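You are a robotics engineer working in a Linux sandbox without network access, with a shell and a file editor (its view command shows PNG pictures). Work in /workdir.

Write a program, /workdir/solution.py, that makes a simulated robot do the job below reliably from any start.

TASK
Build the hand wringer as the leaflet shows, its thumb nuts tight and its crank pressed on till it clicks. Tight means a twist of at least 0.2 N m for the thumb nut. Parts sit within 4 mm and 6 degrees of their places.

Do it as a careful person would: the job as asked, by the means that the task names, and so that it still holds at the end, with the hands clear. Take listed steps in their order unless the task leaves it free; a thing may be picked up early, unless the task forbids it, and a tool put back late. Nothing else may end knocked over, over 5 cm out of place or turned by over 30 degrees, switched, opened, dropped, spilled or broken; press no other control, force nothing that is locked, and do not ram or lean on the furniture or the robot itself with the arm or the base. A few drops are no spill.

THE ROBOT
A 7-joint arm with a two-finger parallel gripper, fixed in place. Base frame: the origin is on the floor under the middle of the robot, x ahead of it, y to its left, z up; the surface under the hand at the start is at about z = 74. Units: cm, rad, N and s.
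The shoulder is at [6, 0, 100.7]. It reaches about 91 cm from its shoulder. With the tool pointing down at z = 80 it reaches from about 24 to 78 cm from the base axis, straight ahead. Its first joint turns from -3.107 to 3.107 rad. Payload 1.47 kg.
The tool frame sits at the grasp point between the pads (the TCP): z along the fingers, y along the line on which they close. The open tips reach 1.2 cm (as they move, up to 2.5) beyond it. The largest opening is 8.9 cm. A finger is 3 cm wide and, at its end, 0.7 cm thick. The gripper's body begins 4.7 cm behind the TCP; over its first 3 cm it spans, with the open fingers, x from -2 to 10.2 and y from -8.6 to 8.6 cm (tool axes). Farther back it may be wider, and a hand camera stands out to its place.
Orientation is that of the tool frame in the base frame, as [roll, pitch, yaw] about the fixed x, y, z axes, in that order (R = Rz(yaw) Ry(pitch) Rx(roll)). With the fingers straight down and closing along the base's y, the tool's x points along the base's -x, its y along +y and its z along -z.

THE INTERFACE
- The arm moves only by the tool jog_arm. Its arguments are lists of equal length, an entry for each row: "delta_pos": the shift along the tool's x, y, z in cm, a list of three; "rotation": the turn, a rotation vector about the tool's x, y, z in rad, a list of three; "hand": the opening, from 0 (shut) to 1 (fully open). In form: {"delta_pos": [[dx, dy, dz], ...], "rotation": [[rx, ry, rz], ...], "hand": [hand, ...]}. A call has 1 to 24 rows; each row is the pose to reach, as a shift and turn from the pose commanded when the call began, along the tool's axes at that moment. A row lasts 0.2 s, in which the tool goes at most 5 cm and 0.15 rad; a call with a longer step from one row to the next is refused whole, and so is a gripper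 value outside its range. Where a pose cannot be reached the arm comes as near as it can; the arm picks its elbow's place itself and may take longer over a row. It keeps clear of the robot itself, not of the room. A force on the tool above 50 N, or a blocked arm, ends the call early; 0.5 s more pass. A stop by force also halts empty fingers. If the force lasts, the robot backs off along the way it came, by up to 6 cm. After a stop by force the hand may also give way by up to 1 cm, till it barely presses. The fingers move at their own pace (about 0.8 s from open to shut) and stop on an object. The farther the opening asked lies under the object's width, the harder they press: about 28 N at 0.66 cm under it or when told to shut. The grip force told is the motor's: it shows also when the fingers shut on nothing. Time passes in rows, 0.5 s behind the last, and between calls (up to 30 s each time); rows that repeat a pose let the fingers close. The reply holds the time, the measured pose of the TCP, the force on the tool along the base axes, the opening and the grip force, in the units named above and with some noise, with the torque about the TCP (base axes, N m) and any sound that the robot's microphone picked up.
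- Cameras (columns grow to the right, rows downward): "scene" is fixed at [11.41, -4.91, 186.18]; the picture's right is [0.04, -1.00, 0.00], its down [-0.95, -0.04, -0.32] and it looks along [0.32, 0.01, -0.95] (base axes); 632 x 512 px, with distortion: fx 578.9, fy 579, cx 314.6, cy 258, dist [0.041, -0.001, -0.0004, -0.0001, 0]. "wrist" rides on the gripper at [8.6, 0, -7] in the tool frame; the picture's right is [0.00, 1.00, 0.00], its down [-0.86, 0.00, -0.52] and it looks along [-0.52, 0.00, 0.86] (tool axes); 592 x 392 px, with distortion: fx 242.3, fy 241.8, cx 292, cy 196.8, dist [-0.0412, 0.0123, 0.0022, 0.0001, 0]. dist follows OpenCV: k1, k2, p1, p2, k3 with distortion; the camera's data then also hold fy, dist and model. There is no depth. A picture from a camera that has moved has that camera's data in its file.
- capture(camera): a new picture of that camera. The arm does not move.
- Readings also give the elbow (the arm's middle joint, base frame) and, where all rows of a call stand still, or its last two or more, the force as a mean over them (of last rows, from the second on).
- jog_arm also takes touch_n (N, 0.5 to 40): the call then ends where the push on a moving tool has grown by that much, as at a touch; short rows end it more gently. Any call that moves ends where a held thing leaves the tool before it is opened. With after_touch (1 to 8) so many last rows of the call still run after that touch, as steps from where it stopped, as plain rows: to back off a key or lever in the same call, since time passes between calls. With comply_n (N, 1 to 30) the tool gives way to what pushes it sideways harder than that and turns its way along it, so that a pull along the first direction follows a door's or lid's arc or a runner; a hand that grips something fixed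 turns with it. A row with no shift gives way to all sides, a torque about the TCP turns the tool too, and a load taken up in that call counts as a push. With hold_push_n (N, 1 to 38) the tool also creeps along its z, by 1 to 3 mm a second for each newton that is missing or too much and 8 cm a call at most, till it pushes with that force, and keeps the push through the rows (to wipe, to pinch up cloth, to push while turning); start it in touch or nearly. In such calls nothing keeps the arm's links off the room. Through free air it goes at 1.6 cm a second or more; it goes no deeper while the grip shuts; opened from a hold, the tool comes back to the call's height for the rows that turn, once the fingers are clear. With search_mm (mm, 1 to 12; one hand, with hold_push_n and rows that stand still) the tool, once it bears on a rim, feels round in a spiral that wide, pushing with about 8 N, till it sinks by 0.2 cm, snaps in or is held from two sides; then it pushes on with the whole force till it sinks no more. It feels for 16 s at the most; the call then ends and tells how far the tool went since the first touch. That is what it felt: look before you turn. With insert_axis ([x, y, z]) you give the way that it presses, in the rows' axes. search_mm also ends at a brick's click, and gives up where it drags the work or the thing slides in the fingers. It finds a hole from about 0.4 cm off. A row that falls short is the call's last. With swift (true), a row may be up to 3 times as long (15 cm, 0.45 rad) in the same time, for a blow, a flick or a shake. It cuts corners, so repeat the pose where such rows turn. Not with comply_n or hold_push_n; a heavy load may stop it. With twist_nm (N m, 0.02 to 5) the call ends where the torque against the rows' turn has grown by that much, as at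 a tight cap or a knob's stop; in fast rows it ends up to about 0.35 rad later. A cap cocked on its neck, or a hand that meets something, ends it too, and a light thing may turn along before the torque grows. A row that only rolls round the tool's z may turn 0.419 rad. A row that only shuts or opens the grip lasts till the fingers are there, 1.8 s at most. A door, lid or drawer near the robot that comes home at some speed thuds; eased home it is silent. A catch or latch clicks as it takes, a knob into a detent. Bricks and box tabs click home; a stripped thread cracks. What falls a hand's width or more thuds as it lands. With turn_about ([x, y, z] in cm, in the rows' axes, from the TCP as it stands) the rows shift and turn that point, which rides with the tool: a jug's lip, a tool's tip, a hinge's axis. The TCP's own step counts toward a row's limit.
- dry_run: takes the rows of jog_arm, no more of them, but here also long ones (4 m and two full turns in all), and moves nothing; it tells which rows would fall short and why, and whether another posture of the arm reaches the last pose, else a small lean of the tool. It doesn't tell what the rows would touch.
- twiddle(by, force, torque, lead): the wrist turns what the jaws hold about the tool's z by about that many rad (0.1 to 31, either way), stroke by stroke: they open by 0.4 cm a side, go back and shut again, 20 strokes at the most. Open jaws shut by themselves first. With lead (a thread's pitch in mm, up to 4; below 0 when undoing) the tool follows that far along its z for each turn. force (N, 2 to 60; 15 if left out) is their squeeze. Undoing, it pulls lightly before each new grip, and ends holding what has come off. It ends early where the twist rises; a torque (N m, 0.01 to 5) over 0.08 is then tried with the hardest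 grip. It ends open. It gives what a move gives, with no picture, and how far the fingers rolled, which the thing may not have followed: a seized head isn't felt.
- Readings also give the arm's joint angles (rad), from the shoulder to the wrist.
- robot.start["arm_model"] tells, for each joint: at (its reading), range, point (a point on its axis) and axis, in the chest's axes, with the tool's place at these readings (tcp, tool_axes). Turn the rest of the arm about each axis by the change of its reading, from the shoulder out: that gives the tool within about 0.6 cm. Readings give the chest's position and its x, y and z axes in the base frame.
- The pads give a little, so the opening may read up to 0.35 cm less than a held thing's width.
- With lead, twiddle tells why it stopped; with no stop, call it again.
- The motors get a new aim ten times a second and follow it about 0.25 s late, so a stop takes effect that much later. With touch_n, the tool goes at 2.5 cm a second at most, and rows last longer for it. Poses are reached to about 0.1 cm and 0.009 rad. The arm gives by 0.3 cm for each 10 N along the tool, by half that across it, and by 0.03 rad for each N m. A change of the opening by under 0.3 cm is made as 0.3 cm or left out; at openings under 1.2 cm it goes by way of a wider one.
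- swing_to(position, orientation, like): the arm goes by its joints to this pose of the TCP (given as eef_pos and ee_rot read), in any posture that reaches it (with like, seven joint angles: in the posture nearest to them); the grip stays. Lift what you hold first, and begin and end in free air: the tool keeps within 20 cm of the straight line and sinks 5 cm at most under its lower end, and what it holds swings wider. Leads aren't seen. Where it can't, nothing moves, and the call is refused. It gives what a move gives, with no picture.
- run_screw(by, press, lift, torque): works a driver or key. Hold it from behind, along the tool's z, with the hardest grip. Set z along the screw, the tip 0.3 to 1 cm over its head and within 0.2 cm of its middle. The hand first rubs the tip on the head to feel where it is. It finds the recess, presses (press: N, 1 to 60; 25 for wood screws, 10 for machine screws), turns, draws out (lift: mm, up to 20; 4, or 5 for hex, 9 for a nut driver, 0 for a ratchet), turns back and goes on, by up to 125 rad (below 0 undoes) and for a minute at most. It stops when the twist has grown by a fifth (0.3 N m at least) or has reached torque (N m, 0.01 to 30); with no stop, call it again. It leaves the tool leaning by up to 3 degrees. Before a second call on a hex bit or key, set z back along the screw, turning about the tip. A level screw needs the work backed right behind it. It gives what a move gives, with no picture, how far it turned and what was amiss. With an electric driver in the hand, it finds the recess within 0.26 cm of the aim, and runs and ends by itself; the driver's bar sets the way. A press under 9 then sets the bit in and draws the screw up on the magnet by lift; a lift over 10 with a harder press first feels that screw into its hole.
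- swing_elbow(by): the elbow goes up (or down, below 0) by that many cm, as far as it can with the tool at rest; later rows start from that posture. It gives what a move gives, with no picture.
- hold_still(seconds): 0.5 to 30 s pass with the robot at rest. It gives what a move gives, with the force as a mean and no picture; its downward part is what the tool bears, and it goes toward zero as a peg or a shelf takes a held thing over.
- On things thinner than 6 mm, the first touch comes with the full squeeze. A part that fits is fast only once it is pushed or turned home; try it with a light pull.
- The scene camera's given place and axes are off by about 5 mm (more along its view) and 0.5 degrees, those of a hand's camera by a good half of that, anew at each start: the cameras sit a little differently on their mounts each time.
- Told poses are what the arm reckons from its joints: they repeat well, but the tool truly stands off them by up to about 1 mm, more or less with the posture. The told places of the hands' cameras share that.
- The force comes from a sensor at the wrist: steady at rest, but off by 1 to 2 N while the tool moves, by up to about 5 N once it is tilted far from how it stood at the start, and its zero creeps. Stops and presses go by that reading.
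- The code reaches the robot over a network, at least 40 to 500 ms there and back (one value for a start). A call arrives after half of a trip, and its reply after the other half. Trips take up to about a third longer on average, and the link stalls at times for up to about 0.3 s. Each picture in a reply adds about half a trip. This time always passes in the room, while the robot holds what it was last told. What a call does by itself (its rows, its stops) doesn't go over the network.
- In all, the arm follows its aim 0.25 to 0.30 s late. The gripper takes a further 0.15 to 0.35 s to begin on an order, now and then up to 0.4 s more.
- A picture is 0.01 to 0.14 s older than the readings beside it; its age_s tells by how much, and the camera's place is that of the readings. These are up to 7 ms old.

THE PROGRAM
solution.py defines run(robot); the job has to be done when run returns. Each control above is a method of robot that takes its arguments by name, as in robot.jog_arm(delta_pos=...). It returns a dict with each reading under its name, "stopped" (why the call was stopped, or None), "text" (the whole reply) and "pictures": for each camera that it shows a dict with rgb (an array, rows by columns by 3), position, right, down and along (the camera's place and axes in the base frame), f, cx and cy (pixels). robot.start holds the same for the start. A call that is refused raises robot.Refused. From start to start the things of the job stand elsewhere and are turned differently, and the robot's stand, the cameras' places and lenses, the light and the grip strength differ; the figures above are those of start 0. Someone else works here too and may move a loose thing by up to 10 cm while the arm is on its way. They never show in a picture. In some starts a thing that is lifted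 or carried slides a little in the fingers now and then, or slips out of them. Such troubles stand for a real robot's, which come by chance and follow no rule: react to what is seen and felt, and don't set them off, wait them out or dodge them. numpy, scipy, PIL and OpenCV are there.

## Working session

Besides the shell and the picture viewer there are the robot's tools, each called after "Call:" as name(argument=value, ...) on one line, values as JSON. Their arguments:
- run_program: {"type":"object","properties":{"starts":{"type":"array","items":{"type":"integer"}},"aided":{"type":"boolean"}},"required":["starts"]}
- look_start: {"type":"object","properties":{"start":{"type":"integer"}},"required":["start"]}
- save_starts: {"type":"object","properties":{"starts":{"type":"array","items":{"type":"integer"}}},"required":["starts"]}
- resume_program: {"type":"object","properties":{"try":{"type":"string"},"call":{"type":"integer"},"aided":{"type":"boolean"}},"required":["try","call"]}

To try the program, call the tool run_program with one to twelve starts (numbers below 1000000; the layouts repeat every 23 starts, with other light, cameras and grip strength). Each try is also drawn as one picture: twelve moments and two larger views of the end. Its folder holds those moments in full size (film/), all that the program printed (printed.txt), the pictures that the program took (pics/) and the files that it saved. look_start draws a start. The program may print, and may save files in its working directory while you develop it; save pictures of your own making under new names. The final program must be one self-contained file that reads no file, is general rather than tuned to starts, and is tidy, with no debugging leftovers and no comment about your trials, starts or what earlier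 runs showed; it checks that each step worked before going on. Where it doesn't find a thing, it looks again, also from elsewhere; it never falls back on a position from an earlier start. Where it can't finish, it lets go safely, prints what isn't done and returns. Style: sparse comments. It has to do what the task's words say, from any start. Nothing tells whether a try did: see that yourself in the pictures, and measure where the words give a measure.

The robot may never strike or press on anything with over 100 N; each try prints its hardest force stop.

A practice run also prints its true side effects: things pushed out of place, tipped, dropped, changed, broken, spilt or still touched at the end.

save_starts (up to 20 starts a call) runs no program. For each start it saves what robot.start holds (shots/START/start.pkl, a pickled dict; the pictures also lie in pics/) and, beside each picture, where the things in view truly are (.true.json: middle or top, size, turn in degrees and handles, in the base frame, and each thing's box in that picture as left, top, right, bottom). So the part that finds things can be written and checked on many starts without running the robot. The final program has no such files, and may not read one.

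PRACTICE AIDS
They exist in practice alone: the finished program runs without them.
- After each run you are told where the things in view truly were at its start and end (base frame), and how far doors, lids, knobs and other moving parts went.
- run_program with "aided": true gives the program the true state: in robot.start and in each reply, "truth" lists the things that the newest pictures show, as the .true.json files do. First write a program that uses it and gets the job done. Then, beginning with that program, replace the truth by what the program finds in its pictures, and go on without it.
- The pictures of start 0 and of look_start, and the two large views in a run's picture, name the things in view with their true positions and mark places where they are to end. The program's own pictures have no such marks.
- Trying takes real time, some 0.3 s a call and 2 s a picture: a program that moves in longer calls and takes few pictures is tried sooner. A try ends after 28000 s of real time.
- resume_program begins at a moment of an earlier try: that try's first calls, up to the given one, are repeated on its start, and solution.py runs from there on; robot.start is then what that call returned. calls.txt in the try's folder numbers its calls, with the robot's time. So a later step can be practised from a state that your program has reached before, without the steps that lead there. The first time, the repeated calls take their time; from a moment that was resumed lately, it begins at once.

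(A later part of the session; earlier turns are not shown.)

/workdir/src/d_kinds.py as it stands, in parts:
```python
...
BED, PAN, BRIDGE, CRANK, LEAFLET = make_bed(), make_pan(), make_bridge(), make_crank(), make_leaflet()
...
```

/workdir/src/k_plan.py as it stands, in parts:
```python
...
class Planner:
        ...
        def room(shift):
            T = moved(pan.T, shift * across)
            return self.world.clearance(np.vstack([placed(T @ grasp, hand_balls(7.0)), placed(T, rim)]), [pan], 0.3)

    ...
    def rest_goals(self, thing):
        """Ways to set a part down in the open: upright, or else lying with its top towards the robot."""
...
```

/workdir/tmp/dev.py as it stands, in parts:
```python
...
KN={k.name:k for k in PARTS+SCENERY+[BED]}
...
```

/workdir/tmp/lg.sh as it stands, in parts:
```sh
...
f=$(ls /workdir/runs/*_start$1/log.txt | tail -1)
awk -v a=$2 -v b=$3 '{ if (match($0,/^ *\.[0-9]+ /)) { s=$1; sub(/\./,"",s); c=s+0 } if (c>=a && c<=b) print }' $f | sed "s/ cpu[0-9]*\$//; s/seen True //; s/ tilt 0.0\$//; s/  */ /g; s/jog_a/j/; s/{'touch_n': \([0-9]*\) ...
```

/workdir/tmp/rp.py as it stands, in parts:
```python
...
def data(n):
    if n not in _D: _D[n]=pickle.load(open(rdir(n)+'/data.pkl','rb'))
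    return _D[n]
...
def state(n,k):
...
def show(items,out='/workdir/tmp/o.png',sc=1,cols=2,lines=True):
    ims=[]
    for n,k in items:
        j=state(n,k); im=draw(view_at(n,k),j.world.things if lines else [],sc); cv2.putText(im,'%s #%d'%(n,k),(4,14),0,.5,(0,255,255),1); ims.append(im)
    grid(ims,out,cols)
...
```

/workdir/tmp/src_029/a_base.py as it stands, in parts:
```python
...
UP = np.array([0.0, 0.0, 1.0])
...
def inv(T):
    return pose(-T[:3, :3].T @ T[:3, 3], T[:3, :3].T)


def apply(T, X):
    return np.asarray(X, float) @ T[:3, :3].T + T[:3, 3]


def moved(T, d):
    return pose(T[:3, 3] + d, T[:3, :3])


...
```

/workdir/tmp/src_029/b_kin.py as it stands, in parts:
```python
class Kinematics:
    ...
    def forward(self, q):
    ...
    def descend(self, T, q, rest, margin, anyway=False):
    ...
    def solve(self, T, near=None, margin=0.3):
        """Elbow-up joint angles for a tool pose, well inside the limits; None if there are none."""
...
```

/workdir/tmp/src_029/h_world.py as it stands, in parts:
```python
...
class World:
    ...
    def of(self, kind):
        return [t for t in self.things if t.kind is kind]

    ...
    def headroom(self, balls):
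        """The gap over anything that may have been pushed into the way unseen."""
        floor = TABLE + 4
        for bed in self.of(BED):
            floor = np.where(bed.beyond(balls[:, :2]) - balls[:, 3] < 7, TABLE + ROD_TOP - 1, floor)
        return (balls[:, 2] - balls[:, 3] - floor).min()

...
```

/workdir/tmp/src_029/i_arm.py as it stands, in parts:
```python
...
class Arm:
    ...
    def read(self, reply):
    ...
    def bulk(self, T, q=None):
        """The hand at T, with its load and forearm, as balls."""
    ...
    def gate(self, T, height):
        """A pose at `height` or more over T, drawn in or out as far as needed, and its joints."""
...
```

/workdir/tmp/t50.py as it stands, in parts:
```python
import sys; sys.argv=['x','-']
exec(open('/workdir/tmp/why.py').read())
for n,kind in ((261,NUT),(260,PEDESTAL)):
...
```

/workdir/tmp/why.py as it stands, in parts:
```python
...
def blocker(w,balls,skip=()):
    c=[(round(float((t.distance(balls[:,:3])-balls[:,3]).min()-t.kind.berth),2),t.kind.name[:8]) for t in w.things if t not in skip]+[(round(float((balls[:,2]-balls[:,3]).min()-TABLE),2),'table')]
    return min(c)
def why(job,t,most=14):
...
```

```bash
cd /workdir && awk '/^STEP thumb/{n++} n==1||n==3' runs/030_start275/log.txt | grep -E "STEP|plan|memorise|check_|twidd|start_thr|tighten|track_bed|> to" | sed 's/ cpu[0-9]*$//; s/{.by[^}]*}//' | cut -c1-330; echo; awk '/^STEP thumb/{n++} n==3' runs/030_start271/log.txt | grep -E "STEP|plan|memorise|check_|twidd|start_thr|tighten|track_bed|> to" | sed 's/ cpu[0-9]*$//; s/{.by[^}]*}//' | cut -c1-330; awk '/^STEP thumb/{n++} n==3' runs/030_start275/log.txt | awk '/> to/{p=1} p' | head -8 | cut -c1-150
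```

```text
STEP thumb nut [-11.5  -3.   16.2] call 434
 plan 1.3+0.1 w2.6/4.0/4.0 l11/-0 p[0. 0. 1.] drop 0.0
  memorise d[ 0.01 -0.   -0.04] a[-0.03 -1.91 -0.  ] terr [ -1.91 -12.58  -0.63] tilt 0.0
  check_load True s0.69 d[ 0.04 -0.   -0.02] a[0.01 2.02 0.  ] terr [-29.74   7.43  17.26] tilt 0.0
  track_bed False seen False s0.00 d[-0.01 -0.02  0.  ] a[0.   0.   0.03]
   track_bed True seen True s0.60 d[-0.01 -0.04  0.03] a[-0.    0.   -0.09]
  check_load True s0.71 d[-0.01 -0.    0.01] a[-0.02  0.07 -0.  ] terr [-29.85   7.39  17.2 ] tilt 0.0
  track_bed False seen False s0.00 d[-0.01 -0.02  0.01] a[0.   0.   0.07]
  > to [22.3  34.55 93.83]
  start_thread True left [ 0.03 -0.06  0.72]
   .465 twidd    t977 [22.33, 34.54, 94.34] F [-0.42, 0.72, -0.13] [-0.12, -0.09, -0.03] w 4.04  the twist at the wrist rose to the torque asked for ('fingers rolled', 12.27) ('strokes', 7)
  tighten True left [ 0.02 -0.03  0.51]
   track_bed True seen True s0.70 d[-0.01  0.   -0.01] a[-0.    0.    0.06]
  check_seat True seen True s0.42 d[ 0.   -0.04  0.19] a[-1.17 -0.01 -0.02] terr [-29.8    7.36  15.38] tilt 0.0
STEP thumb nut [-11.5   3.   16.2] call 500
 plan 0.8+0.1 w2.6/4.0/4.0 l0/-0 p[0.  0.  0.5] drop 0.0
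  memorise d[-0.02  0.   -0.04] a[ 0.02  0.08 -0.  ] terr [ 0.07 -0.01  0.05] tilt 0.0
  check_load True s0.74 d[ 0.01  0.   -0.01] a[ 0.   -0.05  0.  ] terr [ 0.06 -0.03  0.  ] tilt 0.0
  track_bed True seen True s0.67 d[-0.04  0.03 -0.02] a[0.   0.   0.06]
  > to [22.26 40.68 93.26]
  start_thread True left [ 0.08 -0.17  0.89]
   .528 twidd    t1296 [22.23, 40.51, 93.99] F [-0.49, 0.31, -0.6] [-0.09, -0.1, -0.04] w 4.08  the twist at the wrist rose to the torque asked for ('fingers rolled', 13.858) ('strokes', 7)
  tighten True left [-0.02 -0.14  0.73]
   track_bed False seen False s0.00 d[-0.02 -0.06  0.02] a[-0.    0.    0.02]
  check_seat True seen True s0.38 d[-0.02 -0.04 -0.01] a[-1.52  0.16  0.03] terr [ 0.05  0.05 -0.49] tilt 0.0

STEP thumb nut [-11.5   3.   16.2] call 499
 plan 2.2+0.0 w2.6/4.0/4.0 l2/0 p[0. 0. 1.] drop 0.0
  memorise d[ 0.01 -0.01  0.01] a[-0.05  0.91  0.  ] terr [-0.07 -0.02 -0.04] tilt 0.0
  check_load True s0.64 d[-0.02  0.   -0.01] a[ 0.02  0.05 -0.  ] terr [-0.1  -0.08  0.02] tilt 2.0
  track_bed True seen True s0.71 d[-0.   -0.05 -0.04] a[-0.    0.   -0.01]
  > to [48.1  12.21 93.74]
  start_thread True left [-0.   -0.23  0.94]
   .525 twidd    t1316 [48.03, 12.17, 94.77] F [0.19, -0.44, 0.84] [0.06, 0.01, 0.0] w 0.0  the grip shut on nothing ('fingers rolled', 9.111) ('strokes', 5)
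  tighten False left [ 0.   -0.02  1.03]
   track_bed True seen True s0.70 d[-0.02  0.02 -0.02] a[ 0.    0.   -0.02]
  check_seat True seen True s0.21 d[ 0.06 -0.   -0.02] a[ 0.99  0.45 -0.02] terr [-0.09  0.01 -0.56] tilt 0.0
   .532 twidd    t1386 [48.05, 12.08, 93.7] F [0.12, -0.83, -0.53] [0.08, 0.02, 0.0] w 4.04   ('fingers rolled', 18.5) ('strokes', 7)
   .534 twidd    t1434 [48.06, 12.12, 93.56] F [-0.27, -0.54, -0.33] [0.04, -0.04, 0.01] w 3.96  the twist at the wrist rose to the torque asked for ('fingers rolled', 8.517) ('strokes', 5)
  tighten True left [ 0.05 -0.09 -0.16]
   track_bed False seen False s0.00 d[ 0.01  0.01 -0.01] a[ 0.   -0.    0.06]
  check_seat True seen True s0.61 d[ 0.01 -0.09  0.07] a[ 0.19 -0.29  0.  ] terr [-0.09  0.01 -0.06] tilt 0.0
  > to [22.26 40.68 93.26]
   .522 jog_a 3 [-0.02 -0.04  0.63] {'touch_n': 5} t1222 [22.31, 40.71, 94.47] F [-0.58, 0.69, -1.12] [-0.15, -0.09, -0.02] w 2.64  
   .523 jog_a 17 [-0. -0.  1.] {'touch_n': 3} t1225 [22.28, 40.65, 94.14] F [-0.7, 0.5, -0.6] [-0.14, -0.1, -0.04] w 2.68  row 10: TOUCH; the commande
   .524 jog_a 15 [-0.02  0.04  0.03]  t1229 [22.33, 40.51, 94.16] F [-0.3, -3.1, 0.1] [-0.21, -0.04, -0.03] w 2.68  
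   .525 jog_a 5 [-0.  -0.   0.2] {'touch_n': 3} t1231 [22.34, 40.51, 94.15] F [0.0, -3.1, 0.1] [-0.2, -0.03, -0.03] w 2.68  row 5: TOUCH; the commande
  start_thread True left [ 0.08 -0.17  0.89] cpu0
  .526 jog_a 3 [0. 0. 0.]  t1233 [22.31, 40.63, 94.16] F [-0.29, -0.93, -0.45] [-0.11, -0.06, -0.02] w 4.0  
   .527 jog_a 13 [-0.03  0.01 -0.  ]  t1236 [22.27, 40.64, 94.17] F [-0.5, 0.3, -0.6] [-0.08, -0.1, -0.03] w 4.0  
```

```bash
cd /workdir && export OMP_NUM_THREADS=1 OPENBLAS_NUM_THREADS=1 && cat > tmp/t52.py <<'EOF'
__name__='x'
exec(open('/workdir/tmp/rp.py').read())
for n in map(int,sys.argv[1:]):
    D=data(n); bed=[x[1] for x in D['end']['things'] if x[0]=='bed'][0]; last={}
    print('==',n)
    for s in D['snaps']:
        out=[]
        b=[t for t in s['truth'] if t['name']=='wringer bed']
        for t in s['truth']:
            loc=apply(inv(bed),t['centre'])
            if abs(loc[0])<14 and abs(loc[1])<5 and t['name']!='wringer bed' and not any(x[4] and np.linalg.norm(apply(x[1],KN[x[0]].middle)-t['centre'])<2 for x in s['things']):
                key=(t['name'],round(loc[0]/8),round(loc[1]/3)); v=(t['centre'][2],t['tilt'])
                if key not in last or abs(last[key][0]-v[0])>.15:
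                    last[key]=v; out.append('%s(%.1f,%.1f) z%.1f t%d'%(t['name'][:9],loc[0],loc[1],*v))
        if out: print('#%d call %d'%(s['n'],s['call']),'; '.join(out))
EOF
python3 tmp/t52.py 275 287 | cut -c1-200
```

```text
== 275
#19 call 53 drip pan(0.1,0.1) z76.9 t0
#25 call 77 pedestal (-11.5,-0.1) z78.6 t0
#31 call 102 pedestal (11.5,0.1) z78.6 t0
#39 call 128 drive rol(1.7,0.0) z81.1 t90
#45 call 154 wooden bl(-11.5,-0.0) z83.1 t0
#51 call 180 wooden bl(11.7,0.1) z83.1 t0
#57 call 202 idle roll(0.2,-0.1) z85.2 t90
#63 call 231 pressure (-11.5,-0.0) z87.0 t0
#71 call 263 pressure (11.7,0.1) z87.0 t0
#77 call 290 pressure (-11.3,-3.0) z88.2 t0
#83 call 316 pressure (11.6,3.2) z88.2 t0
#102 call 379 pressure (-11.4,3.0) z88.2 t0
#108 call 407 pressure (11.7,-2.9) z88.2 t0
#115 call 434 wringer b(0.2,0.2) z90.9 t1
#123 call 468 wringer b(0.2,0.2) z91.1 t0
#129 call 500 wringer b(0.2,0.2) z90.9 t1
#133 call 515 thumb nut(11.6,3.1) z91.0 t0
#135 call 531 thumb nut(-11.4,3.0) z91.5 t0
#144 call 573 thumb nut(11.6,-2.9) z91.0 t0
== 287
#19 call 54 drip pan(0.1,0.1) z76.9 t0
#32 call 115 pedestal (-11.4,0.1) z78.6 t0
#43 call 173 pedestal (11.5,0.1) z78.6 t180
#51 call 206 drive rol(1.7,-0.0) z81.4 t89
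#57 call 231 wooden bl(-11.5,0.1) z83.1 t0
#63 call 271 wooden bl(11.5,0.1) z83.6 t1
#81 call 371 idle roll(0.1,0.1) z85.4 t89
#87 call 395 pressure (-11.5,0.1) z87.0 t0
#93 call 432 pressure (11.4,-0.0) z87.5 t1
#101 call 461 pressure (-11.4,-2.9) z88.2 t0
#107 call 499 pressure (11.5,3.2) z88.6 t2
#113 call 525 pressure (-11.4,3.1) z88.2 t0
#119 call 565 pressure (11.6,-2.9) z88.5 t2; pressure (11.5,3.1) z88.8 t2
#127 call 600 wringer b(0.1,0.2) z90.9 t1; pressure (11.6,-2.9) z88.7 t1
#135 call 641 thumb nut(-11.5,-3.0) z91.0 t0
#143 call 678 thumb nut(11.5,3.1) z91.4 t0
#153 call 725 thumb nut(-11.5,3.0) z91.0 t0
#158 call 744 pressure (11.5,3.1) z88.6 t1
#162 call 764 thumb nut(11.5,-2.9) z91.4 t0
```

```bash
cd /workdir && awk '/^STEP bridge/{p=1} /^STEP thumb/{p=0} p' runs/030_start275/log.txt | sed 's/ cpu[0-9]*$//; s/{.touch_n.: \([0-9]*\)}/T\1/' | tail -14 | cut -c1-170; for n in 289 292 270 271 272 273 274 276 291 283; do awk '/^STEP bridge/{p=1} /^STEP thumb/{p=0} p' runs/030_start$n/log.txt | grep -E "lower|check_seat" | sed 's/ cpu[0-9]*$//' | tr -s ' ' | tr '\n' ' ' | cut -c1-190; echo; done; sed -n '/^def make_bridge/,/^def make_crank/p;/^def make_block/,/^def make_pedestal/p' src/d_kinds.py; export OMP_NUM_THREADS=1; python3 - <<'EOF'
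__name__='x'
exec(open('/workdir/tmp/rp.py').read())
show([(275,115),(275,123),(275,129),(275,135)],lines=False)
EOF
```

```text
  snap #114
  check_load True s0.78 d[-0. -0.  0.] a[0.08 0.   0.02] terr [-0.    0.03  0.06] tilt 0.0
  track_bed True seen True s0.88 d[-0.    0.02  0.02] a[ 0.   -0.   -0.01]
  > to [33.82 37.73 94.26]
   .429 jog_a 3 [ 0.   -0.03  0.57] T9 t850 [33.88, 37.73, 96.35] F [-0.8, 0.6, -3.2] [-0.1, -0.14, -0.01] w 1.4  
   .430 jog_a 11 [-0.  -0.   1.1] T9 t853 [33.87, 37.75, 95.25] F [-0.9, 0.2, -3.0] [-0.06, -0.16, -0.01] w 1.4  
   .431 jog_a 12 [-0.   -0.    1.25] T9 t856 [33.91, 37.74, 94.51] F [-0.7, 0.3, -2.5] [-0.05, -0.17, -0.01] w 1.4  row 12: TOUCH; the commanded pose now lies on the row'
  lower True left [0.09 0.01 0.25]
  .432 jog_a 3 [0. 0. 0.]  t858 [33.92, 37.74, 94.52] F [-0.67, 0.23, -0.78] [-0.07, -0.13, -0.02] w 2.76  
  .433 jog_a 3 [ 0.01  0.02 -6.  ]  t860 [33.98, 37.75, 100.54] F [-1.1, 0.2, -0.5] [-0.05, -0.17, -0.01] w 2.76  
   snap #115
   track_bed True seen True s0.83 d[ 0.03 -0.    0.05] a[-0.    0.    0.01]
  check_seat True seen True s0.62 d[0.04 0.05 0.23] a[ 0.44  0.98 -0.07] terr [-0.   -0.09 -0.09] tilt 1.0
step done
 lower True left [-0.03 0.06 0.03]  check_seat True seen True s0.62 d[-0.06 0.05 -0.06] a[-0.33 0.14 -0.22] terr [0.04 0.03 0.05] tilt 0.0 

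 lower True left [-0.05 0.01 0.11]  check_seat True seen True s0.67 d[0.04 0.06 0. ] a[-0.38 -0.18 0.05] terr [-0.09 0.03 -0. ] tilt 0.0 

 lower True left [0.04 0.03 0.24]  check_seat True seen True s0.49 d[0.05 0.01 0.2 ] a[-1.42 0.63 0.17] terr [-0.05 -0.05 -0.21] tilt 1.0 

 lower True left [ 0.12 0.02 -0.01]  check_seat True seen True s0.46 d[0.03 0.05 0.29] a[-2.15 0.68 -0.27] terr [-0.22 0.04 -0.02] tilt 0.0 

 lower True left [0.02 0. 0.08]  check_seat True seen True s0.64 d[-0.03 -0.01 -0.09] a[ 0.27 0.31 -0.12] terr [ 0.06 -0.06 -0.02] tilt 0.0 

 lower True left [0.04 0.02 0. ]  check_seat True seen True s0.67 d[ 0.02 -0.04 0.26] a[ 0.91 -0.52 0.05] terr [-0.07 -0.04 0.03] tilt 0.0 

 lower True left [-0.01 -0.03 0.3 ]  check_seat True seen True s0.63 d[0.01 0.03 0.12] a[-0.54 0.06 -0.15] terr [-0.04 -0.03 -0.15] tilt 0.0 

 lower True left [-0.01 -0.02 0.08]  check_seat True seen True s0.62 d[ 0.02 -0.02 0. ] a[ 0.73 -0.62 -0.31] terr [-0.01 0.06 -0.04] tilt 0.0 

 lower True left [0.05 0.03 0.02]  check_seat True seen True s0.72 d[ 0.04 0.02 -0.01] a[ 1.1 0.13 -0.17] terr [ 0.01 -0.08 0. ] tilt 0.0 

 lower True left [0.03 0.02 0.09]  check_seat True seen True s0.74 d[0. 0.05 0.1 ] a[ 0.01 0.01 -0.12] terr [-0.04 -0.02 -0.08] tilt 0.0 

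def make_block(name, colour, height, grooves):
    k = Kind(name, 2, colour, 0.3)
    k.box((-1.08, -4.15, 0), (1.08, 4.15, height))
    k.prism(rectangle(1.08, 4.17), 0, height)
    for z, side in itertools.product((0, height), (-1, 1)):
        k.ring((0, side * ROD_Y, z), 2, 0.44, n=12)
        if z in grooves:
            k.line((-1.08, side * 0.56, z), (1.08, side * 0.56, z))
    for z, x in itertools.product(grooves, (-1.08, 1.08)):
        k.ring((x, 0, z), 0, 0.56, math.pi * (z > 0), math.pi, n=6)
    k.rests += [ry(math.pi / 2), rx(math.pi / 2)]
    depths = sorted({round(z, 1) for z in (height - 0.7, height - 1.3, height / 2, 0.7)})
    k.grips = [Grip(0, 2.2, [(0, y, z) for y in (0, -1.3, 1.3, -2.6, 2.6) for z in depths]),
               Grip(1, 8.25, [(0, 0, z) for z in depths], (0.0, -0.7, 0.7), (0.0, 0.6))]
    return k


def make_pedestal():
def make_bridge():
    k = Kind("bridge", 1, "red", 0.4)
    half = [(10.4, -1.5), (10.4, -4.18), (12.6, -4.18), (12.6, 4.18), (10.4, 4.18), (10.4, 1.5)]
    k.prism(half + [(-x, -y) for x, y in half], 0.08, 0.76)
    k.prism(rectangle(7.42, 0.65), 0.76, 2.52)
    k.box((-12.6, -1.5, 0), (12.6, 1.5, 0.8))
    k.box((10.4, -4.2, 0), (12.6, 4.2, 0.8))
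    k.box((-12.6, -4.2, 0), (-10.4, 4.2, 0.8))
    k.box((-7.5, -0.7, 0), (7.5, 0.7, 2.6))
    for x, y in rectangle(ROD_X, ROD_Y):
        k.ring((x, y, 0.76), 2, 0.45, n=12)
    k.grips = [Grip(1, 1.4, [(0, 0, z) for z in (1.1, 1.5, 1.9, 2.2)])]
    return k


def make_spring():
    k = Kind("spring", 4, "black", 0.2, axis=2)
    k.rod((0, 0, 0), 2, 0, 2.25, 0.72)
    k.rests.append(ry(math.pi / 2))
    k.twins = [np.eye(3), rx(math.pi)]
    k.grips = [Grip(across, width, [(0, 0, 1.15)], (0.0, -0.5, 0.5, -1.0, 1.0), (0.0, 0.45))
               for across, width in ((None, 1.5), (2, 2.3))]
    return k


def make_nut():
    k = Kind("thumb nut", 4, "brass", 0.2, axis=2)
    k.rod((0, 0, 0), 2, 0.43, 1.54, 1.28)
    k.rod((0, 0, 0), 2, 0, 0.43, 0.84, rings=(0,))
    for z in (0, 1.54):
        k.ring((0, 0, z), 2, 0.38, n=12)
    k.rests += [ry(math.pi / 2), ry(math.pi)]
    k.grips = [Grip(None, 2.6, [(0, 0, 1.0)], (0.0, -0.5, 0.5, -1.0, 1.0), (0.0, 0.45))]
    k.twins, k.lookalike = [np.eye(3)], pose((0, 0, 1.54), ry(math.pi))
    return k


def make_crank():
```

View /workdir/tmp/o.png

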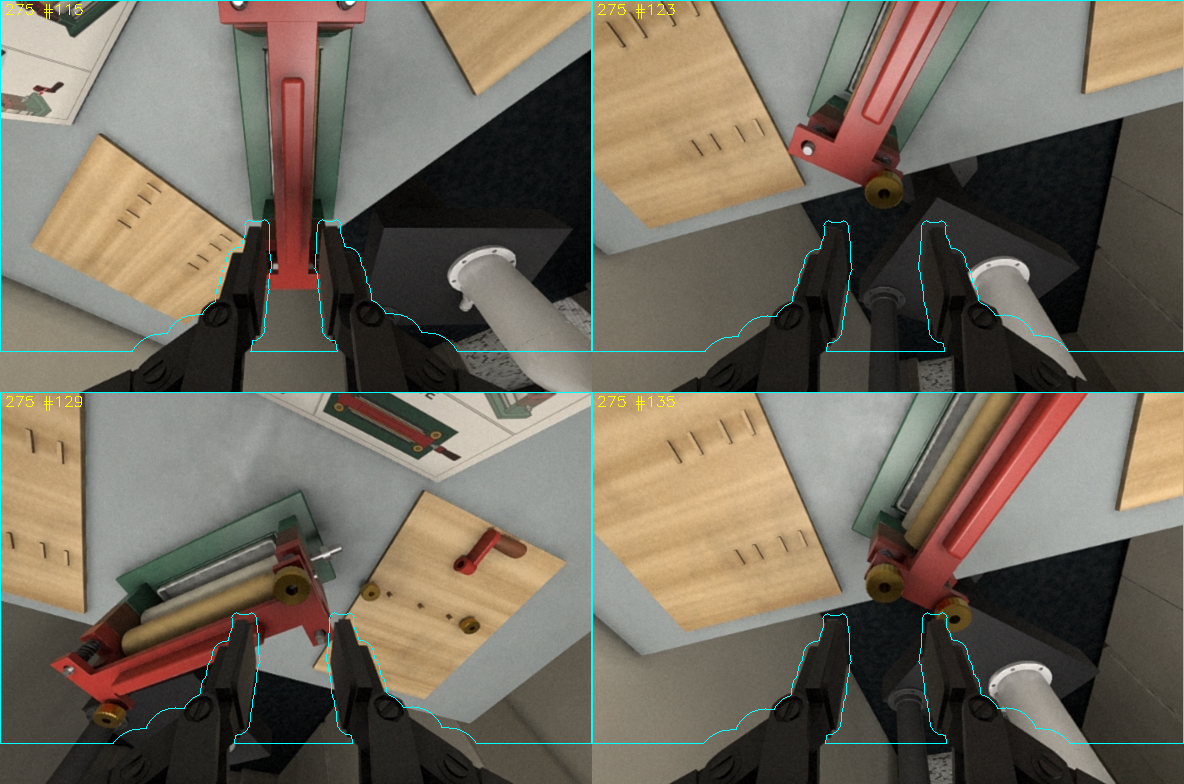

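```bash
cd /workdir && ls runs/030_start271/film | tail -4; python3 - <<'EOF'
import cv2,glob,numpy as np
ims=[]
for n in (271,287,292,276):
    f=sorted(glob.glob('/workdir/runs/030_start%d/film/*'%n)); f=[x for x in f if x.endswith('png') or x.endswith('jpg')]
    im=cv2.imread(f[-1]); ims.append(cv2.resize(im,(640,int(640*im.shape[0]/im.shape[1]))))
cv2.imwrite('/workdir/tmp/o.png',np.vstack([np.hstack(ims[:2]),np.hstack(ims[2:])]))
EOF
awk '/^STEP crank/{p=1} p' runs/030_start271/log.txt | grep -vE "snap #|track_bed" | awk '/press_on Lost/{q=1} q' | sed 's/ cpu[0-9]*$//; s/{.touch_n.: \([0-9]*\)}/T\1/' | grep -vE "swing|jog_a [0-9]+ .*\]  t" | head -24 | cut -c1-170
```

```text
08_1126s.png
09_1434s.png
10_1723s.png
11_2040s.png
  !! press_on Lost the crank slipped out of the fingers
 > look_around crank
  .698 jog_a 4 [-1.36  0.06 -8.9 ] T12 t1833 [56.77, -13.66, 96.16] F [0.0, -0.7, 0.3] [0.08, 0.0, 0.0] w 8.88  
 look_around [('cran', [53.4, -17.2, 76.0], np.float64(0.46))]
 look at crank [ 53.43 -17.2   75.97] yaw -84.5 tilt 90.0 s0.46 
 look crank [ 53.58 -17.19  75.99] yaw -85.5 tilt 90.0 s0.37 
 plan 3.8+0.8 w6.7/8.1/8.1 l30/30 p[ 1.5  0.1 -2.3] drop 0.0
 > pick
  .717 jog_a 5 [ 5.35 -0.    9.28] T12 t1865 [53.53, -16.37, 82.54] F [-0.1, -0.6, 0.6] [0.02, -0.02, 0.0] w 8.08  
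  confirm False seen True s0.14 d[ 0.   -0.06  0.01] a[ 0.09 -0.03  0.04] 
 !! pick Trouble the crank has been moved
 look at crank [ 53.58 -17.19  75.99] yaw -85.5 tilt 90.0 s0.37 
 look crank [ 53.56 -17.26  75.9 ] yaw -84.9 tilt 98.9 s0.49 
 plan NONE
 plan 11.0+1.1 w6.7/8.1/8.1 l26/30 p[ 1.5  0.6 -2.3] drop 0.8
 > pick
  .732 jog_a 5 [ 4.32 -1.66  9.66] T12 t1892 [53.63, -16.36, 81.91] F [0.1, -0.6, 0.7] [0.02, -0.01, 0.0] w 8.08  
  confirm True seen True s0.40 d[ 0.    0.   -0.01] a[ 0.07  0.27 -0.19] 
  .734 jog_a 5 [ 1.78 -0.7   3.98] T5 t1895 [53.71, -16.33, 77.45] F [0.0, -0.8, 0.0] [0.08, -0.01, -0.01] w 8.08  
  .735 jog_a 4 [ 0.24 -0.1   0.54] T5 t1896 [53.68, -16.35, 76.92] F [-0.2, -0.7, 0.5] [0.04, -0.05, -0.03] w 8.08  
  memorise d[ 0.03 -0.   -0.02] a[0.01 0.15 0.12] 
 > set_down
  .739 jog_a 2 [-1.48 -0.37 -4.44] T12 t1903 [54.76, -16.76, 86.45] F [0.0, -0.8, -0.7] [0.08, -0.01, -0.03] w 6.76  
  check_load True s0.35 d[ 0.01  0.   -0.  ] a[ 0.04  0.14 -0.04] 
```

View /workdir/tmp/o.png

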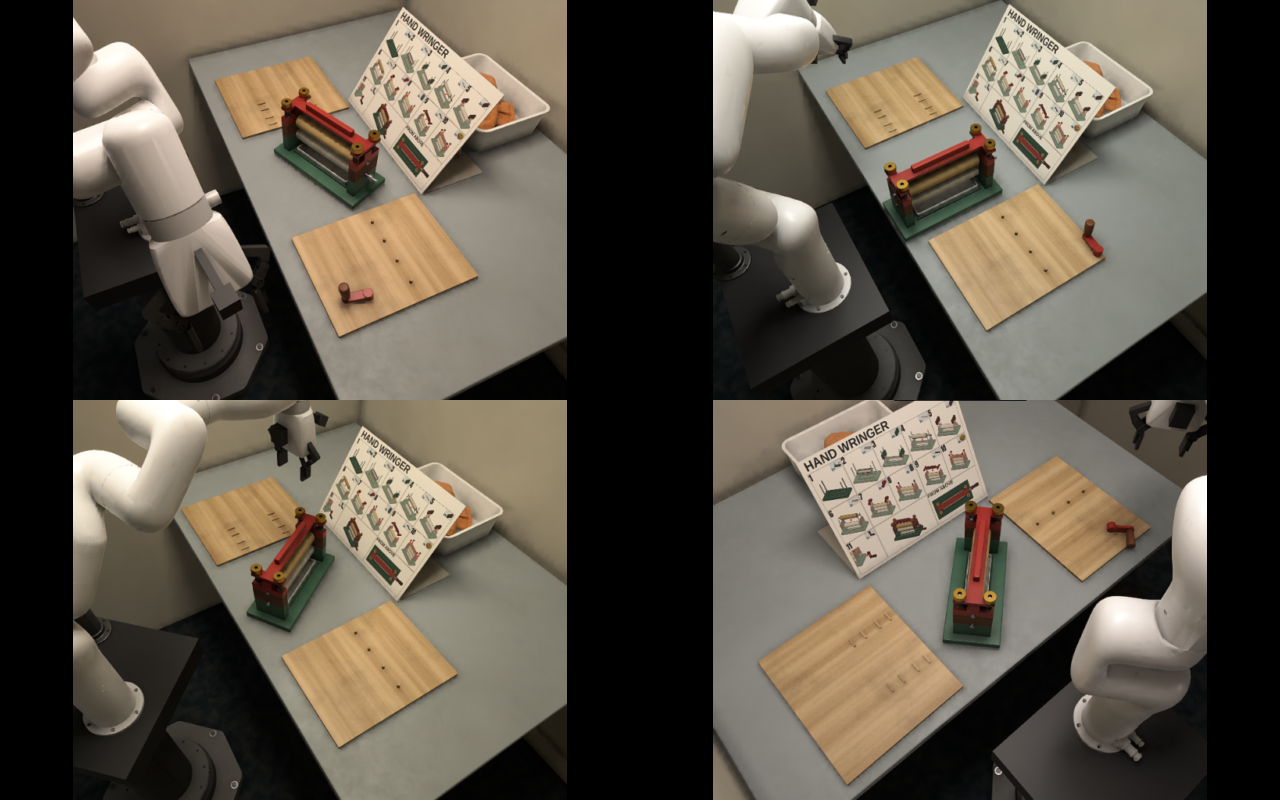

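```bash
cd /workdir && for n in 289 292 270 271 272 273 274 275 276 287 291 283; do awk -v n=$n '/^STEP/{s=$2" "$3} /^ *plan [0-9]/{pl=$2" "$3" "$4" "$5$6$7$8} /memorise/{m=1; k=0} /^ *\.[0-9]+ /{k++; last=$0} /slipped out/{sub(/^ +/,"",last); print n, s, pl, "calls after grip", k, $2, "|", substr(last,1,14)}' runs/030_start$n/log.txt; done | cut -c1-150; awk '/^STEP crank/{p=1} p' runs/030_start292/log.txt | grep -vE "snap #|track_bed" | awk '/look None/{q=1} q' | sed 's/ cpu[0-9]*$//; s/{.touch_n.: \([0-9]*\)}/T\1/' | head -32 | grep -v swing | cut -c1-140
```

```text
289 thumb nut 1.0+0.2 w2.6/4.0/4.0 l-0/-0 p[0.0.0.5]drop calls after grip 1 pick | .398 jog_a 4 [
292 wooden block 0.6+0.2 w2.2/3.6/3.6 l-0/0 p[0.0.3.3]drop calls after grip 2 mount | .145 jog_a 7 [
292 pressure block 0.9+0.5 w2.1/3.5/3.5 l4/12 p[0.0.2.3]drop calls after grip 1 pick | .265 jog_a 4 [
292 crank [15.1 1.1+2.1 w6.7/8.1/8.1 l-3/-35 p[2.2-0.7-2.3] calls after grip 33 mount | .864 jog_a 4 [
271 crank [15.1 1.3+0.2 w6.7/8.1/8.1 l12/12 p[2.1-0.5-2.3] calls after grip 30 press_on | .695 jog_a 4 [
273 spring [11.5 0.8+1.0 w1.5/2.9/2.9 l0/0 p[-0.4-0.40.7]drop calls after grip 2 mount | .344 jog_a 7 [
273 thumb nut 0.7+0.1 w2.6/4.0/4.0 l-0/-0 p[0.0.0.5]drop calls after grip 3 mount | .564 swing    
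275 spring [-11.5 0.7+0.6 w1.5/2.9/2.9 l0/-0 p[0.50.10.7]drop calls after grip 2 mount | .331 jog_a 7 [
275 crank [15.1 1.7+0.2 w6.7/8.1/8.1 l12/12 p[2.1-0.5-2.3] calls after grip 60 mount | .657 jog_a 4 [
275 crank [15.1 2.2+0.4 w6.7/8.1/8.1 l21/21 p[2.-0.3-2.3] calls after grip 1 pick | .707 jog_a 4 [
276 crank [15.1 1.6+0.2 w6.7/8.1/8.1 l12/12 p[2.1-0.5-2.3] calls after grip 62 set_down | .631 jog_a 1 [
287 pedestal block 1.3+0.6 w2.2/3.6/3.6 l37/37 p[0.-2.62.5] calls after grip 2 mount | .72 jog_a 8 [-
287 crank [15.1 1.8+0.3 w6.7/8.1/8.1 l12/12 p[2.1-0.5-2.3] calls after grip 29 find_bed | .814 swing    
291 spring [11.5 0.8+0.8 w1.5/2.9/2.9 l-0/0 p[0.50.10.7]drop calls after grip 3 mount | .336 swing    
283 spring [11.5 1.0+1.0 w1.5/2.9/2.9 l12/12 p[-0.8-0.80.9]drop calls after grip 3 mount | .351 swing    
283 spring [11.5 2.3+3.1 w1.5/2.9/2.0 l-21/69 p[-0.10.1.3]drop calls after grip 13 find_bed | .388 swing    
 look None
 look at crank [33.85 62.2  75.99] yaw 150.2 tilt 70.0 s0.35 
  .882 jog_a 5 [  1.31   2.91 -10.49]  t2131 [31.41, 64.27, 97.48] F [0.3, -0.7, 0.8] [0.11, 0.05, -0.01] w 8.89  
  .884 jog_a 5 [-7.67  0.    9.23]  t2135 [26.74, 60.4, 85.41] F [0.5, -0.4, 0.7] [0.05, 0.13, 0.05] w 8.89  
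  .886 jog_a 5 [ 7.67  0.   -9.23]  t2137 [26.73, 60.33, 97.44] F [0.7, -0.3, 0.4] [0.04, 0.12, 0.04] w 8.89  
  .888 jog_a 1 [-0.1   0.    1.04]  t2141 [33.26, 64.39, 96.39] F [0.9, -0.6, 0.8] [0.09, 0.1, -0.02] w 8.89  
 look crank [33.76 62.17 75.97] yaw 150.4 tilt 70.0 s0.48 
 plan NONE
 plan 1.9+0.1 w5.6/7.0/7.0 l-3/-21 p[ 3.7 -0.  -4.6] drop 0.0
 > pick
  .890 jog_a 3 [0. 0. 0.]  t2145 [33.22, 64.4, 96.36] F [0.53, -0.37, 0.82] [0.08, 0.05, -0.02] w 6.96  
  .891 jog_a 5 [-1.37  0.85  9.91]  t2147 [34.16, 64.26, 86.41] F [0.6, -0.4, 1.1] [0.07, 0.06, -0.02] w 6.96  
  .892 jog_a 2 [-0.13  0.56  3.97] T12 t2149 [34.47, 64.2, 82.38] F [0.4, -0.6, 0.6] [0.1, 0.03, -0.02] w 6.96  
  confirm True seen True s0.42 d[ 0.02 -0.01 -0.07] a[-0.33  0.07  0.04] 
  .894 jog_a 5 [-0.07  0.26  4.47] T5 t2152 [34.53, 64.21, 77.91] F [0.4, -0.5, 0.6] [0.09, 0.04, -0.02] w 6.96  
  .895 jog_a 4 [-0.01  0.03  0.6 ] T5 t2153 [34.49, 64.15, 77.32] F [0.4, -0.3, 0.6] [0.06, 0.04, -0.02] w 6.96  
  .896 jog_a 3 [0. 0. 0.]  t2155 [34.51, 64.15, 77.36] F [0.59, -0.5, 0.75] [0.11, 0.08, -0.02] w 5.84  
  memorise d[ 0.01 -0.01  0.  ] a[ 0.05 -0.54 -0.04] 
  .898 jog_a 4 [ 0.06 -0.26 -4.99]  t2157 [34.52, 64.18, 82.32] F [0.6, -0.7, -0.4] [0.12, 0.07, -0.03] w 5.84  
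 > set_down
 !! set_down NoWay there is no free way
 > lay_aside
  > set_down
  !! set_down NoWay there is no free way
 > lay_aside
  > set_down
  !! set_down NoWay there is no free way
 > lay_aside
  > set_down
  !! set_down NoWay there is no free way
```

```bash
cd /workdir && cat src/f_fit.py
```

```text
def in_front(view, thing, others):
    """Those of the others that may hide some of the thing."""
    ray = thing.middle - view.eye
    found = []
    for other in others:
        d = other.middle - view.eye
        f = np.clip(d @ ray / (ray @ ray), 0, 1)
        if other is not thing and np.linalg.norm(d - f * ray) < other.kind.radius + thing.kind.radius:
            found.append(other)
    return found


def match(view, thing, others, reach):
    """Pairs the thing's visible edge points with edges in the picture."""
    points, tangents = thing.kind.edges(apply(inv(thing.T), view.eye))
    X, tangents = apply(thing.T, points), tangents @ thing.T[:3, :3].T
    Q = apply(inv(view.T), X)
    keep = np.flatnonzero(view.inside(view.pixels(Q)) & (Q[:, 2] > 2))
    for other in [thing] + in_front(view, thing, others):
        if len(keep):
            keep = keep[other.entry(X[keep], view.eye - X[keep], -0.06 if other is thing else 0.0) > 1]
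    if len(keep) < 6:
        return None
    X, Q = X[keep], Q[keep]
    uv = view.pixels(Q)
    normal = unit(view.project(X + 0.05 * tangents[keep]) - uv)[:, ::-1] * [1, -1]
    strengths, offsets = view.crossings(uv, normal, reach)
    best = np.arange(len(uv)), (strengths / (strengths + 25) * np.exp(-(offsets / reach) ** 2)).argmax(1)
    offset, strength = offsets[best], strengths[best]
    slope = np.c_[normal, -(normal * Q[:, :2]).sum(1) / Q[:, 2]] * (view.K[0, 0] / Q[:, 2:])
    weight = 4 * (strength / (strength + 25)) ** 2 / (1 + (offset / (0.35 * reach)) ** 2) ** 2
    world_slope = slope @ view.T[:3, :3].T
    return Match(np.c_[world_slope, np.cross(X - thing.middle, world_slope)], -np.c_[slope, np.cross(Q, slope)],
                 offset, strength, weight, strengths, uv + offset[:, None] * normal)


Match = collections.namedtuple("Match", "by_thing by_camera offset strength weight profile pixel")


def lattice(*spans):
    """All small motions [shift, turn] on a grid; each span is (direction, half its range, steps)."""
    steps = np.meshgrid(*(np.linspace(-half, half, n) for _, half, n in spans))
    return np.stack(steps, -1).reshape(-1, len(spans)) @ np.array([d for d, _, _ in spans])


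def votes(profile, shifts, blur):
    """For each column of pixel shifts, how much edge the points then lie on."""
    support = ndimage.gaussian_filter1d(profile ** 2 / (profile ** 2 + 400), 2 * blur, axis=1, mode="constant")
    support[:, [0, -1]] = 0
    n = support.shape[1]
    return np.take_along_axis(support, (2 * shifts + n / 2).astype(np.int32).clip(0, n - 1), 1).sum(0)


def leap(thing, views, others, motions, reach, blur=1.0):
    """Moves the thing by that one of the motions which puts most of its edges on edges."""
    tally = np.zeros(len(motions))
    for view in views:
        m = match(view, thing, others, reach)
        if m:
            tally += votes(m.profile, m.by_thing.astype(np.float32) @ motions.T.astype(np.float32), blur)
    if tally.any():
        nudge(thing, motions[tally.argmax()])


def firmness(shift, tilt, height=None, spin=None):
    """How firmly a pose is kept, from the spreads that it may have."""
    return np.diag(1 / np.array([shift, shift, height or shift, tilt, tilt, spin or tilt]) ** 2)


def slackness(tool, sideways, deeper, tilt):
    """How firmly a held part keeps its pose: it can only slide and turn between the pads."""
    axes = np.kron(np.eye(2), tool[:3, :3])
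    return axes @ np.diag(1 / np.array([sideways, 0.02, deeper, 0.005, tilt, 0.005]) ** 2) @ axes.T


def anchor(thing, home, firm):
    """Normal equations that draw a thing towards the pose `home`."""
    error = np.r_[apply(home, thing.kind.middle) - thing.middle, rotvec(home[:3, :3] @ thing.T[:3, :3].T)]
    A = firm.copy()
    if thing.kind.axis is not None:
        A[3:, 3:] += 1e7 * np.outer(thing.T[:3, thing.kind.axis], thing.T[:3, thing.kind.axis])
    return A, firm @ error


def nudge(thing, x):
    middle, R = thing.middle + x[:3], turn(x[3:]) @ thing.T[:3, :3]
    thing.T = pose(middle - R @ thing.kind.middle, R)


def refine(thing, views, others, firm, reaches=(4, 3, 2, 1.5, 1.5)):
    home = thing.T
    for reach in reaches:
        A, b = anchor(thing, home, firm)
        for view in views:
            m = match(view, thing, others, reach)
            if m:
                A += m.by_thing.T @ (m.by_thing * m.weight[:, None])
                b += m.by_thing.T @ (m.weight * m.offset)
        nudge(thing, np.linalg.solve(A, b))


def likeness(view, thing, others):
    """The thing's kind, with the edges that this picture shows on it in place of the drawn ones."""
    uv = view.grid(3)
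    uv = uv[np.isfinite(thing.entry(view.eye, view.rays(uv), 0.2))]
    soft = cv2.GaussianBlur(view.rgb, (0, 0), 0.8)
    gx, gy = (cv2.Scharr(soft, cv2.CV_32F, *d) for d in ((1, 0), (0, 1)))
    xx, yy, xy = (view.at(cv2.GaussianBlur(g.sum(2), (0, 0), 2.0), uv) for g in (gx * gx, gy * gy, gx * gy))
    angle, straight = 0.5 * np.arctan2(2 * xy, xx - yy), np.hypot(2 * xy, xx - yy) > 0.7 * (xx + yy)
    normal = np.c_[np.cos(angle), np.sin(angle)]
    strengths, offsets = view.crossings(uv, normal, 1.5)
    best = np.arange(len(uv)), strengths.argmax(1)
    uv = uv + offsets[best][:, None] * normal
    rays = view.rays(uv)
    depth = thing.entry(view.eye, rays, 0.1)
    keep = np.isfinite(depth) & straight & (strengths[best] > 12)
    for other in in_front(view, thing, others):
        keep &= other.entry(view.eye, rays, 0.25) > depth - 0.6
    kind = copy.copy(thing.kind)
    kind.points = apply(inv(thing.T), view.eye + rays[keep] * depth[keep, None])
    kind.tangents = unit(view.rays(uv + normal[:, ::-1] * [1, -1]) - rays)[keep] @ thing.T[:3, :3]
    kind.cones = []
    return kind


def edges_met(view, thing):
    """In how many small cells of the picture the thing's edges lie on edges."""
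    m = match(view, thing, [], 1.5)
    cells = np.zeros((view.width // 3 + 1, view.height // 3 + 1))
    if m:
        np.maximum.at(cells, tuple((m.pixel // 3).astype(int).T), hits(m))
    return cells.sum()


def place_camera(hand_view):
    """A first guess at the camera's place on the hand, from the fingers' outline."""
    for half, reach in ((0.9, 28), (0.2, 7)):
        m = match(hand_view, Thing(FINGERS, hand_view.tool), [], reach)
        motions = lattice(*((d, half, 21) for d in np.eye(6)[:3]))
        step = motions[votes(m.profile * 0.3, m.by_camera @ motions.T, 0.7 + half).argmax()]
        hand_view.mount[:] = hand_view.mount @ pose(step[:3])


def calibrate(hand_view, things, views, others, reaches):
    """Fits the camera's place on the hand to the fingers' outline, together with the poses of level things."""
    mount, homes, fingers = hand_view.mount, [t.T for t in things], Thing(FINGERS, hand_view.tool)
    for reach in reaches:
        A, b = np.zeros((6 + 6 * len(things),) * 2), np.zeros(6 + 6 * len(things))
        A[:6, :6] = firmness(0.5, 0.004)
        b[:6] = -A[:6, :6] @ np.r_[mount[:3, 3], rotvec(mount[:3, :3])]
        m = match(hand_view, fingers, [], reach)
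        A[:6, :6] += m.by_camera.T @ (m.by_camera * m.weight[:, None])
        b[:6] += m.by_camera.T @ (m.weight * m.offset)
        for i, (thing, home) in enumerate(zip(things, homes)):
            own = np.arange(6) + 6 + 6 * i
            both = np.r_[:6, own]
            A[np.ix_(own, own)], b[own] = anchor(thing, home, firmness(1.0, 1e-4, spin=0.1))
            for view in views:
                m = match(view, thing, others, reach)
                if m:
                    J = np.c_[m.by_camera, m.by_thing]
                    A[np.ix_(both, both)] += 0.2 * J.T @ (J * m.weight[:, None])
                    b[both] += 0.2 * J.T @ (m.weight * m.offset)
        x = np.linalg.solve(A, b).reshape(-1, 6)
        mount[:] = mount @ pose(x[0, :3], turn(x[0, 3:]))
        for thing, step in zip(things, x[1:]):
            nudge(thing, step)


def overlap(view, thing, others):
    """Pixel sums: the thing's colour inside its outline, the outline's area, and its colour in a rim around."""
    Q = apply(inv(view.T) @ thing.T, thing.kind.hull)
    uv = view.pixels(Q[Q[:, 2] > 1])
    if len(uv) == 0:
        return np.zeros(4)
    lo, hi = uv.min(0) - 8, uv.max(0) + 8
    step = max(1.0, math.sqrt(np.prod(np.minimum(hi - lo, 500)) / 1200))
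    uv = view.grid(step, lo, hi)
    if len(uv) == 0:
        return np.zeros(4)
    rays = view.rays(uv)
    near, inner = thing.entry(view.eye, rays, 0.4), thing.entry(view.eye, rays)
    depth, body = np.where(np.isfinite(inner), inner, near), np.isfinite(inner)
    rim = np.isfinite(near) & ~body
    for other in in_front(view, thing, others):
        hit = other.entry(view.eye, rays, 0.05)
        body &= hit > depth - 0.2
        rim &= (hit > depth - 0.2) if set(other.kind.colours).isdisjoint(thing.kind.colours) else np.isinf(hit)
    colour = tint(view.at(view.colours, uv), thing.kind)
    return step ** 2 * np.array([colour[body].sum(), body.sum(), colour[rim].sum(), rim.sum()])


def hits(m):
    """How well each of a match's points lies on an edge, from 0 to 1."""
    return m.strength ** 2 / (m.strength ** 2 + 100) * np.exp(-(m.offset / 0.9) ** 2)


def judge(thing, views, others):
    """Scores how well edges and colours bear the thing out; False if too little of it is in view."""
    met, count, sums = 0.0, 0, np.zeros(4)
    for view in views:
        m = match(view, thing, others, 1.5)
        if m:
            met += hits(m).sum()
            count += len(m.offset)
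            sums += overlap(view, thing, others)
    if count < 0.25 * len(thing.kind.points):
        return False
    inside, around = sums[0] / (sums[1] + 1), sums[2] / (sums[3] + 1)
    colour = math.sqrt(inside) * (1 if thing.kind.colours == ["pale"] else 1 - 0.7 * around)
    thing.score, thing.evidence = met / count * colour, (met - 0.2 * count) * thing.kind.step * colour
    return True
```

```bash
cd /workdir && export OMP_NUM_THREADS=1 OPENBLAS_NUM_THREADS=1 && cat > tmp/t53.py <<'EOF'
import sys; sys.argv=['x','-']
exec(open('/workdir/tmp/why.py').read())
n=292; s=data(n)['snaps'][-1]; job=state(n,s['n']); a=job.arm
c=job.world.of(CRANK)[0]; a.load=c; a.grasp=inv(c.T)@a.T; a.aim=moved(a.T,5*UP); a.T=a.aim; c.T=a.T@inv(a.grasp)
print(a.T.round(2),a.q,a.width)
for h in (0,1,2,3,4,6,8,10,12,15,20):
    T=moved(a.aim,h*UP); print(h,blocker(job.world,a.bulk(T),[c]), a.kin.solve(T,a.q,.08) is not None)
for h in (83,90,96,102,110): print(h,a.gate(a.aim,h)[0] is not None)
put=job.planner.put(c,a.grasp,a.width,job.planner.rest_goals(c)); T=moved(put.goal@a.grasp,4*UP); print(T.round(2))
for h in (83,90,96,102,110,116):
    (A,_),(B,b)=a.gate(a.aim,h),a.gate(T,h)
    if A is None or B is None: print(h,A is None,B is None); continue
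    q0=a.kin.descend(A,a.q,a.q,0.,True); path=[q0+(b-q0)*f for f in np.linspace(0,1,30)]
    print(h,q0,b,min((job.world.headroom(a.bulk(a.kin.forward(q)[0],q)),i) for i,q in enumerate(path)),min((a.room(a.kin.forward(q)[0],q),i) for i,q in enumerate(path)))
EOF
python3 tmp/t53.py 2>&1 | head -40; cat src/b_kin.py
```

```text
[[ 0.49  0.87 -0.04 34.51]
 [ 0.87 -0.49  0.03 64.15]
 [ 0.01 -0.05 -1.   82.36]
 [ 0.    0.    0.    1.  ]] [ 1.18  1.07 -0.08  0.96  0.14  1.1   0.02] 5.84
0 (1.01, 'thumb nu') True
1 (1.0, 'thumb nu') True
2 (1.06, 'wooden b') True
3 (1.07, 'wooden b') True
4 (1.08, 'wooden b') True
6 (1.1, 'pressure') True
8 (1.14, 'bridge') True
10 (0.99, 'thumb nu') True
12 (1.43, 'thumb nu') False
15 (3.76, 'thumb nu') False
20 (8.54, 'thumb nu') False
83 True
90 True
96 False
102 False
110 False
[[ 0.9   0.28  0.34 55.27]
 [ 0.26 -0.96  0.1  14.78]
 [ 0.36 -0.   -0.93 82.01]
 [ 0.    0.    0.    1.  ]]
83 [ 1.18  1.   -0.08  0.93  0.13  1.21  0.03] [ 0.29  0.2  -0.    2.39 -0.01  0.19  0.02] (np.float64(-10.373347070674257), 0) (np.float64(-1.1793155406686435), 5)
90 [ 1.17  0.98 -0.08  0.77  0.12  1.39  0.04] [ 0.29  0.04 -0.    2.35 -0.01  0.39  0.01] (np.float64(-3.373347342780022), 0) (np.float64(-0.35635328654803333), 3)
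96 True False
102 True False
110 True False
116 True False


class Kinematics:
    def __init__(self, start):
        m = start["arm_model"]
        chest = pose(start["chest position"], np.array(start["chest axes"]).T)
        self.at = np.array(m["at"])
        self.lo, self.hi = np.array(m["range"]).T
        self.point = apply(chest, m["point"])
        self.axis = unit(np.array(m["axis"]) @ chest[:3, :3].T)
        u, _, vt = np.linalg.svd(np.array(m["tool_axes"]).T)
        self.tool = chest @ pose(m["tcp"], u @ vt)
        self.shoulder = self.point[1]

    def forward(self, q):
        R, t = np.eye(3), np.zeros(3)
        points, axes = np.zeros((7, 3)), np.zeros((7, 3))
        for i in range(7):
            points[i], axes[i] = R @ self.point[i] + t, R @ self.axis[i]
            R = R @ turn(self.axis[i] * (q[i] - self.at[i]))
            t = points[i] - R @ self.point[i]
        return pose(t, R) @ self.tool, points, axes

    def links(self, q):
        """The forearm and wrist as balls [x, y, z, radius]."""
        T, points, _ = self.forward(q)
        wrist = points[5] + (points[6] - points[5]) @ (np.eye(3) - np.outer(T[:3, 2], T[:3, 2]))
        X = np.vstack([np.linspace(points[3], points[5], 6), wrist])
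        return np.c_[X, np.full(len(X), 6.5)]

    def descend(self, T, q, rest, margin, anyway=False):
        lo, hi = self.lo + margin, self.hi - margin
        lo[3], hi[3] = 0.4 + 0.77 * margin, 3.16 - 0.5 * margin
        pull = np.array([0.0, 0.0, 1.0, 0.0, 0.3, 0.0, 0.0])
        q = np.clip(q, lo, hi)
        for i in range(60):
            F, points, axes = self.forward(q)
            e = np.r_[(T[:3, 3] - F[:3, 3]) / 30, cv2.Rodrigues(T[:3, :3] @ F[:3, :3].T)[0].ravel()]
            if i > 12 and e @ e < 1e-7:
                return q
            J = np.vstack([np.cross(axes, F[:3, 3] - points).T / 30, axes.T])
            want = 0.5 * pull * (rest - q) * (i < 12)
            free = np.ones(7)
            for _ in range(3):
                A = J * free
                dq = want * free + A.T @ np.linalg.solve(A @ A.T + 1e-3 * np.eye(6), e - A @ want)
                stuck = ((q <= lo) & (dq < 0)) | ((q >= hi) & (dq > 0))
                if not stuck.any():
                    break
                free[stuck] = 0
            q = np.clip(q + dq * min(1.0, 0.4 / (np.abs(dq).max() + 1e-9)), lo, hi)
        return q if anyway else None

    def solve(self, T, near=None, margin=0.3):
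        """Elbow-up joint angles for a tool pose, well inside the limits; None if there are none."""
        out = heading(T[:3, 3] - self.shoulder)
        roll = wrap(out - heading(T[:3, 0]))
        seeds = [(0.0, roll)]
        if abs(roll) > 2.2:
            seeds += [(s * 0.7, s * 2.5) for s in (-1, 1)] + [(-s * 0.7, s * 2.5) for s in (-1, 1)]
        best, best_cost = None, np.inf
        for swivel, q7 in seeds:
            rest = np.array([out, 0.3, swivel, 1.6, 0.0, 1.2, q7])
            q = self.descend(T, rest.copy(), rest, margin)
            if q is not None and q[1] > -0.95 and abs(q[2]) < 1.6 and abs(q[4]) < 1.9:
                cost = abs(q[2]) + abs(q[4]) + (0 if near is None else 0.3 * np.abs(q - near).max())
                if cost < best_cost:
                    best, best_cost = q, cost
        return best

    def stretch(self, T, near=None):
        """As solve, but close to the limits where that is the only way."""
        q = self.solve(T, near)
        return self.solve(T, near, 0.08) if q is None else q
```

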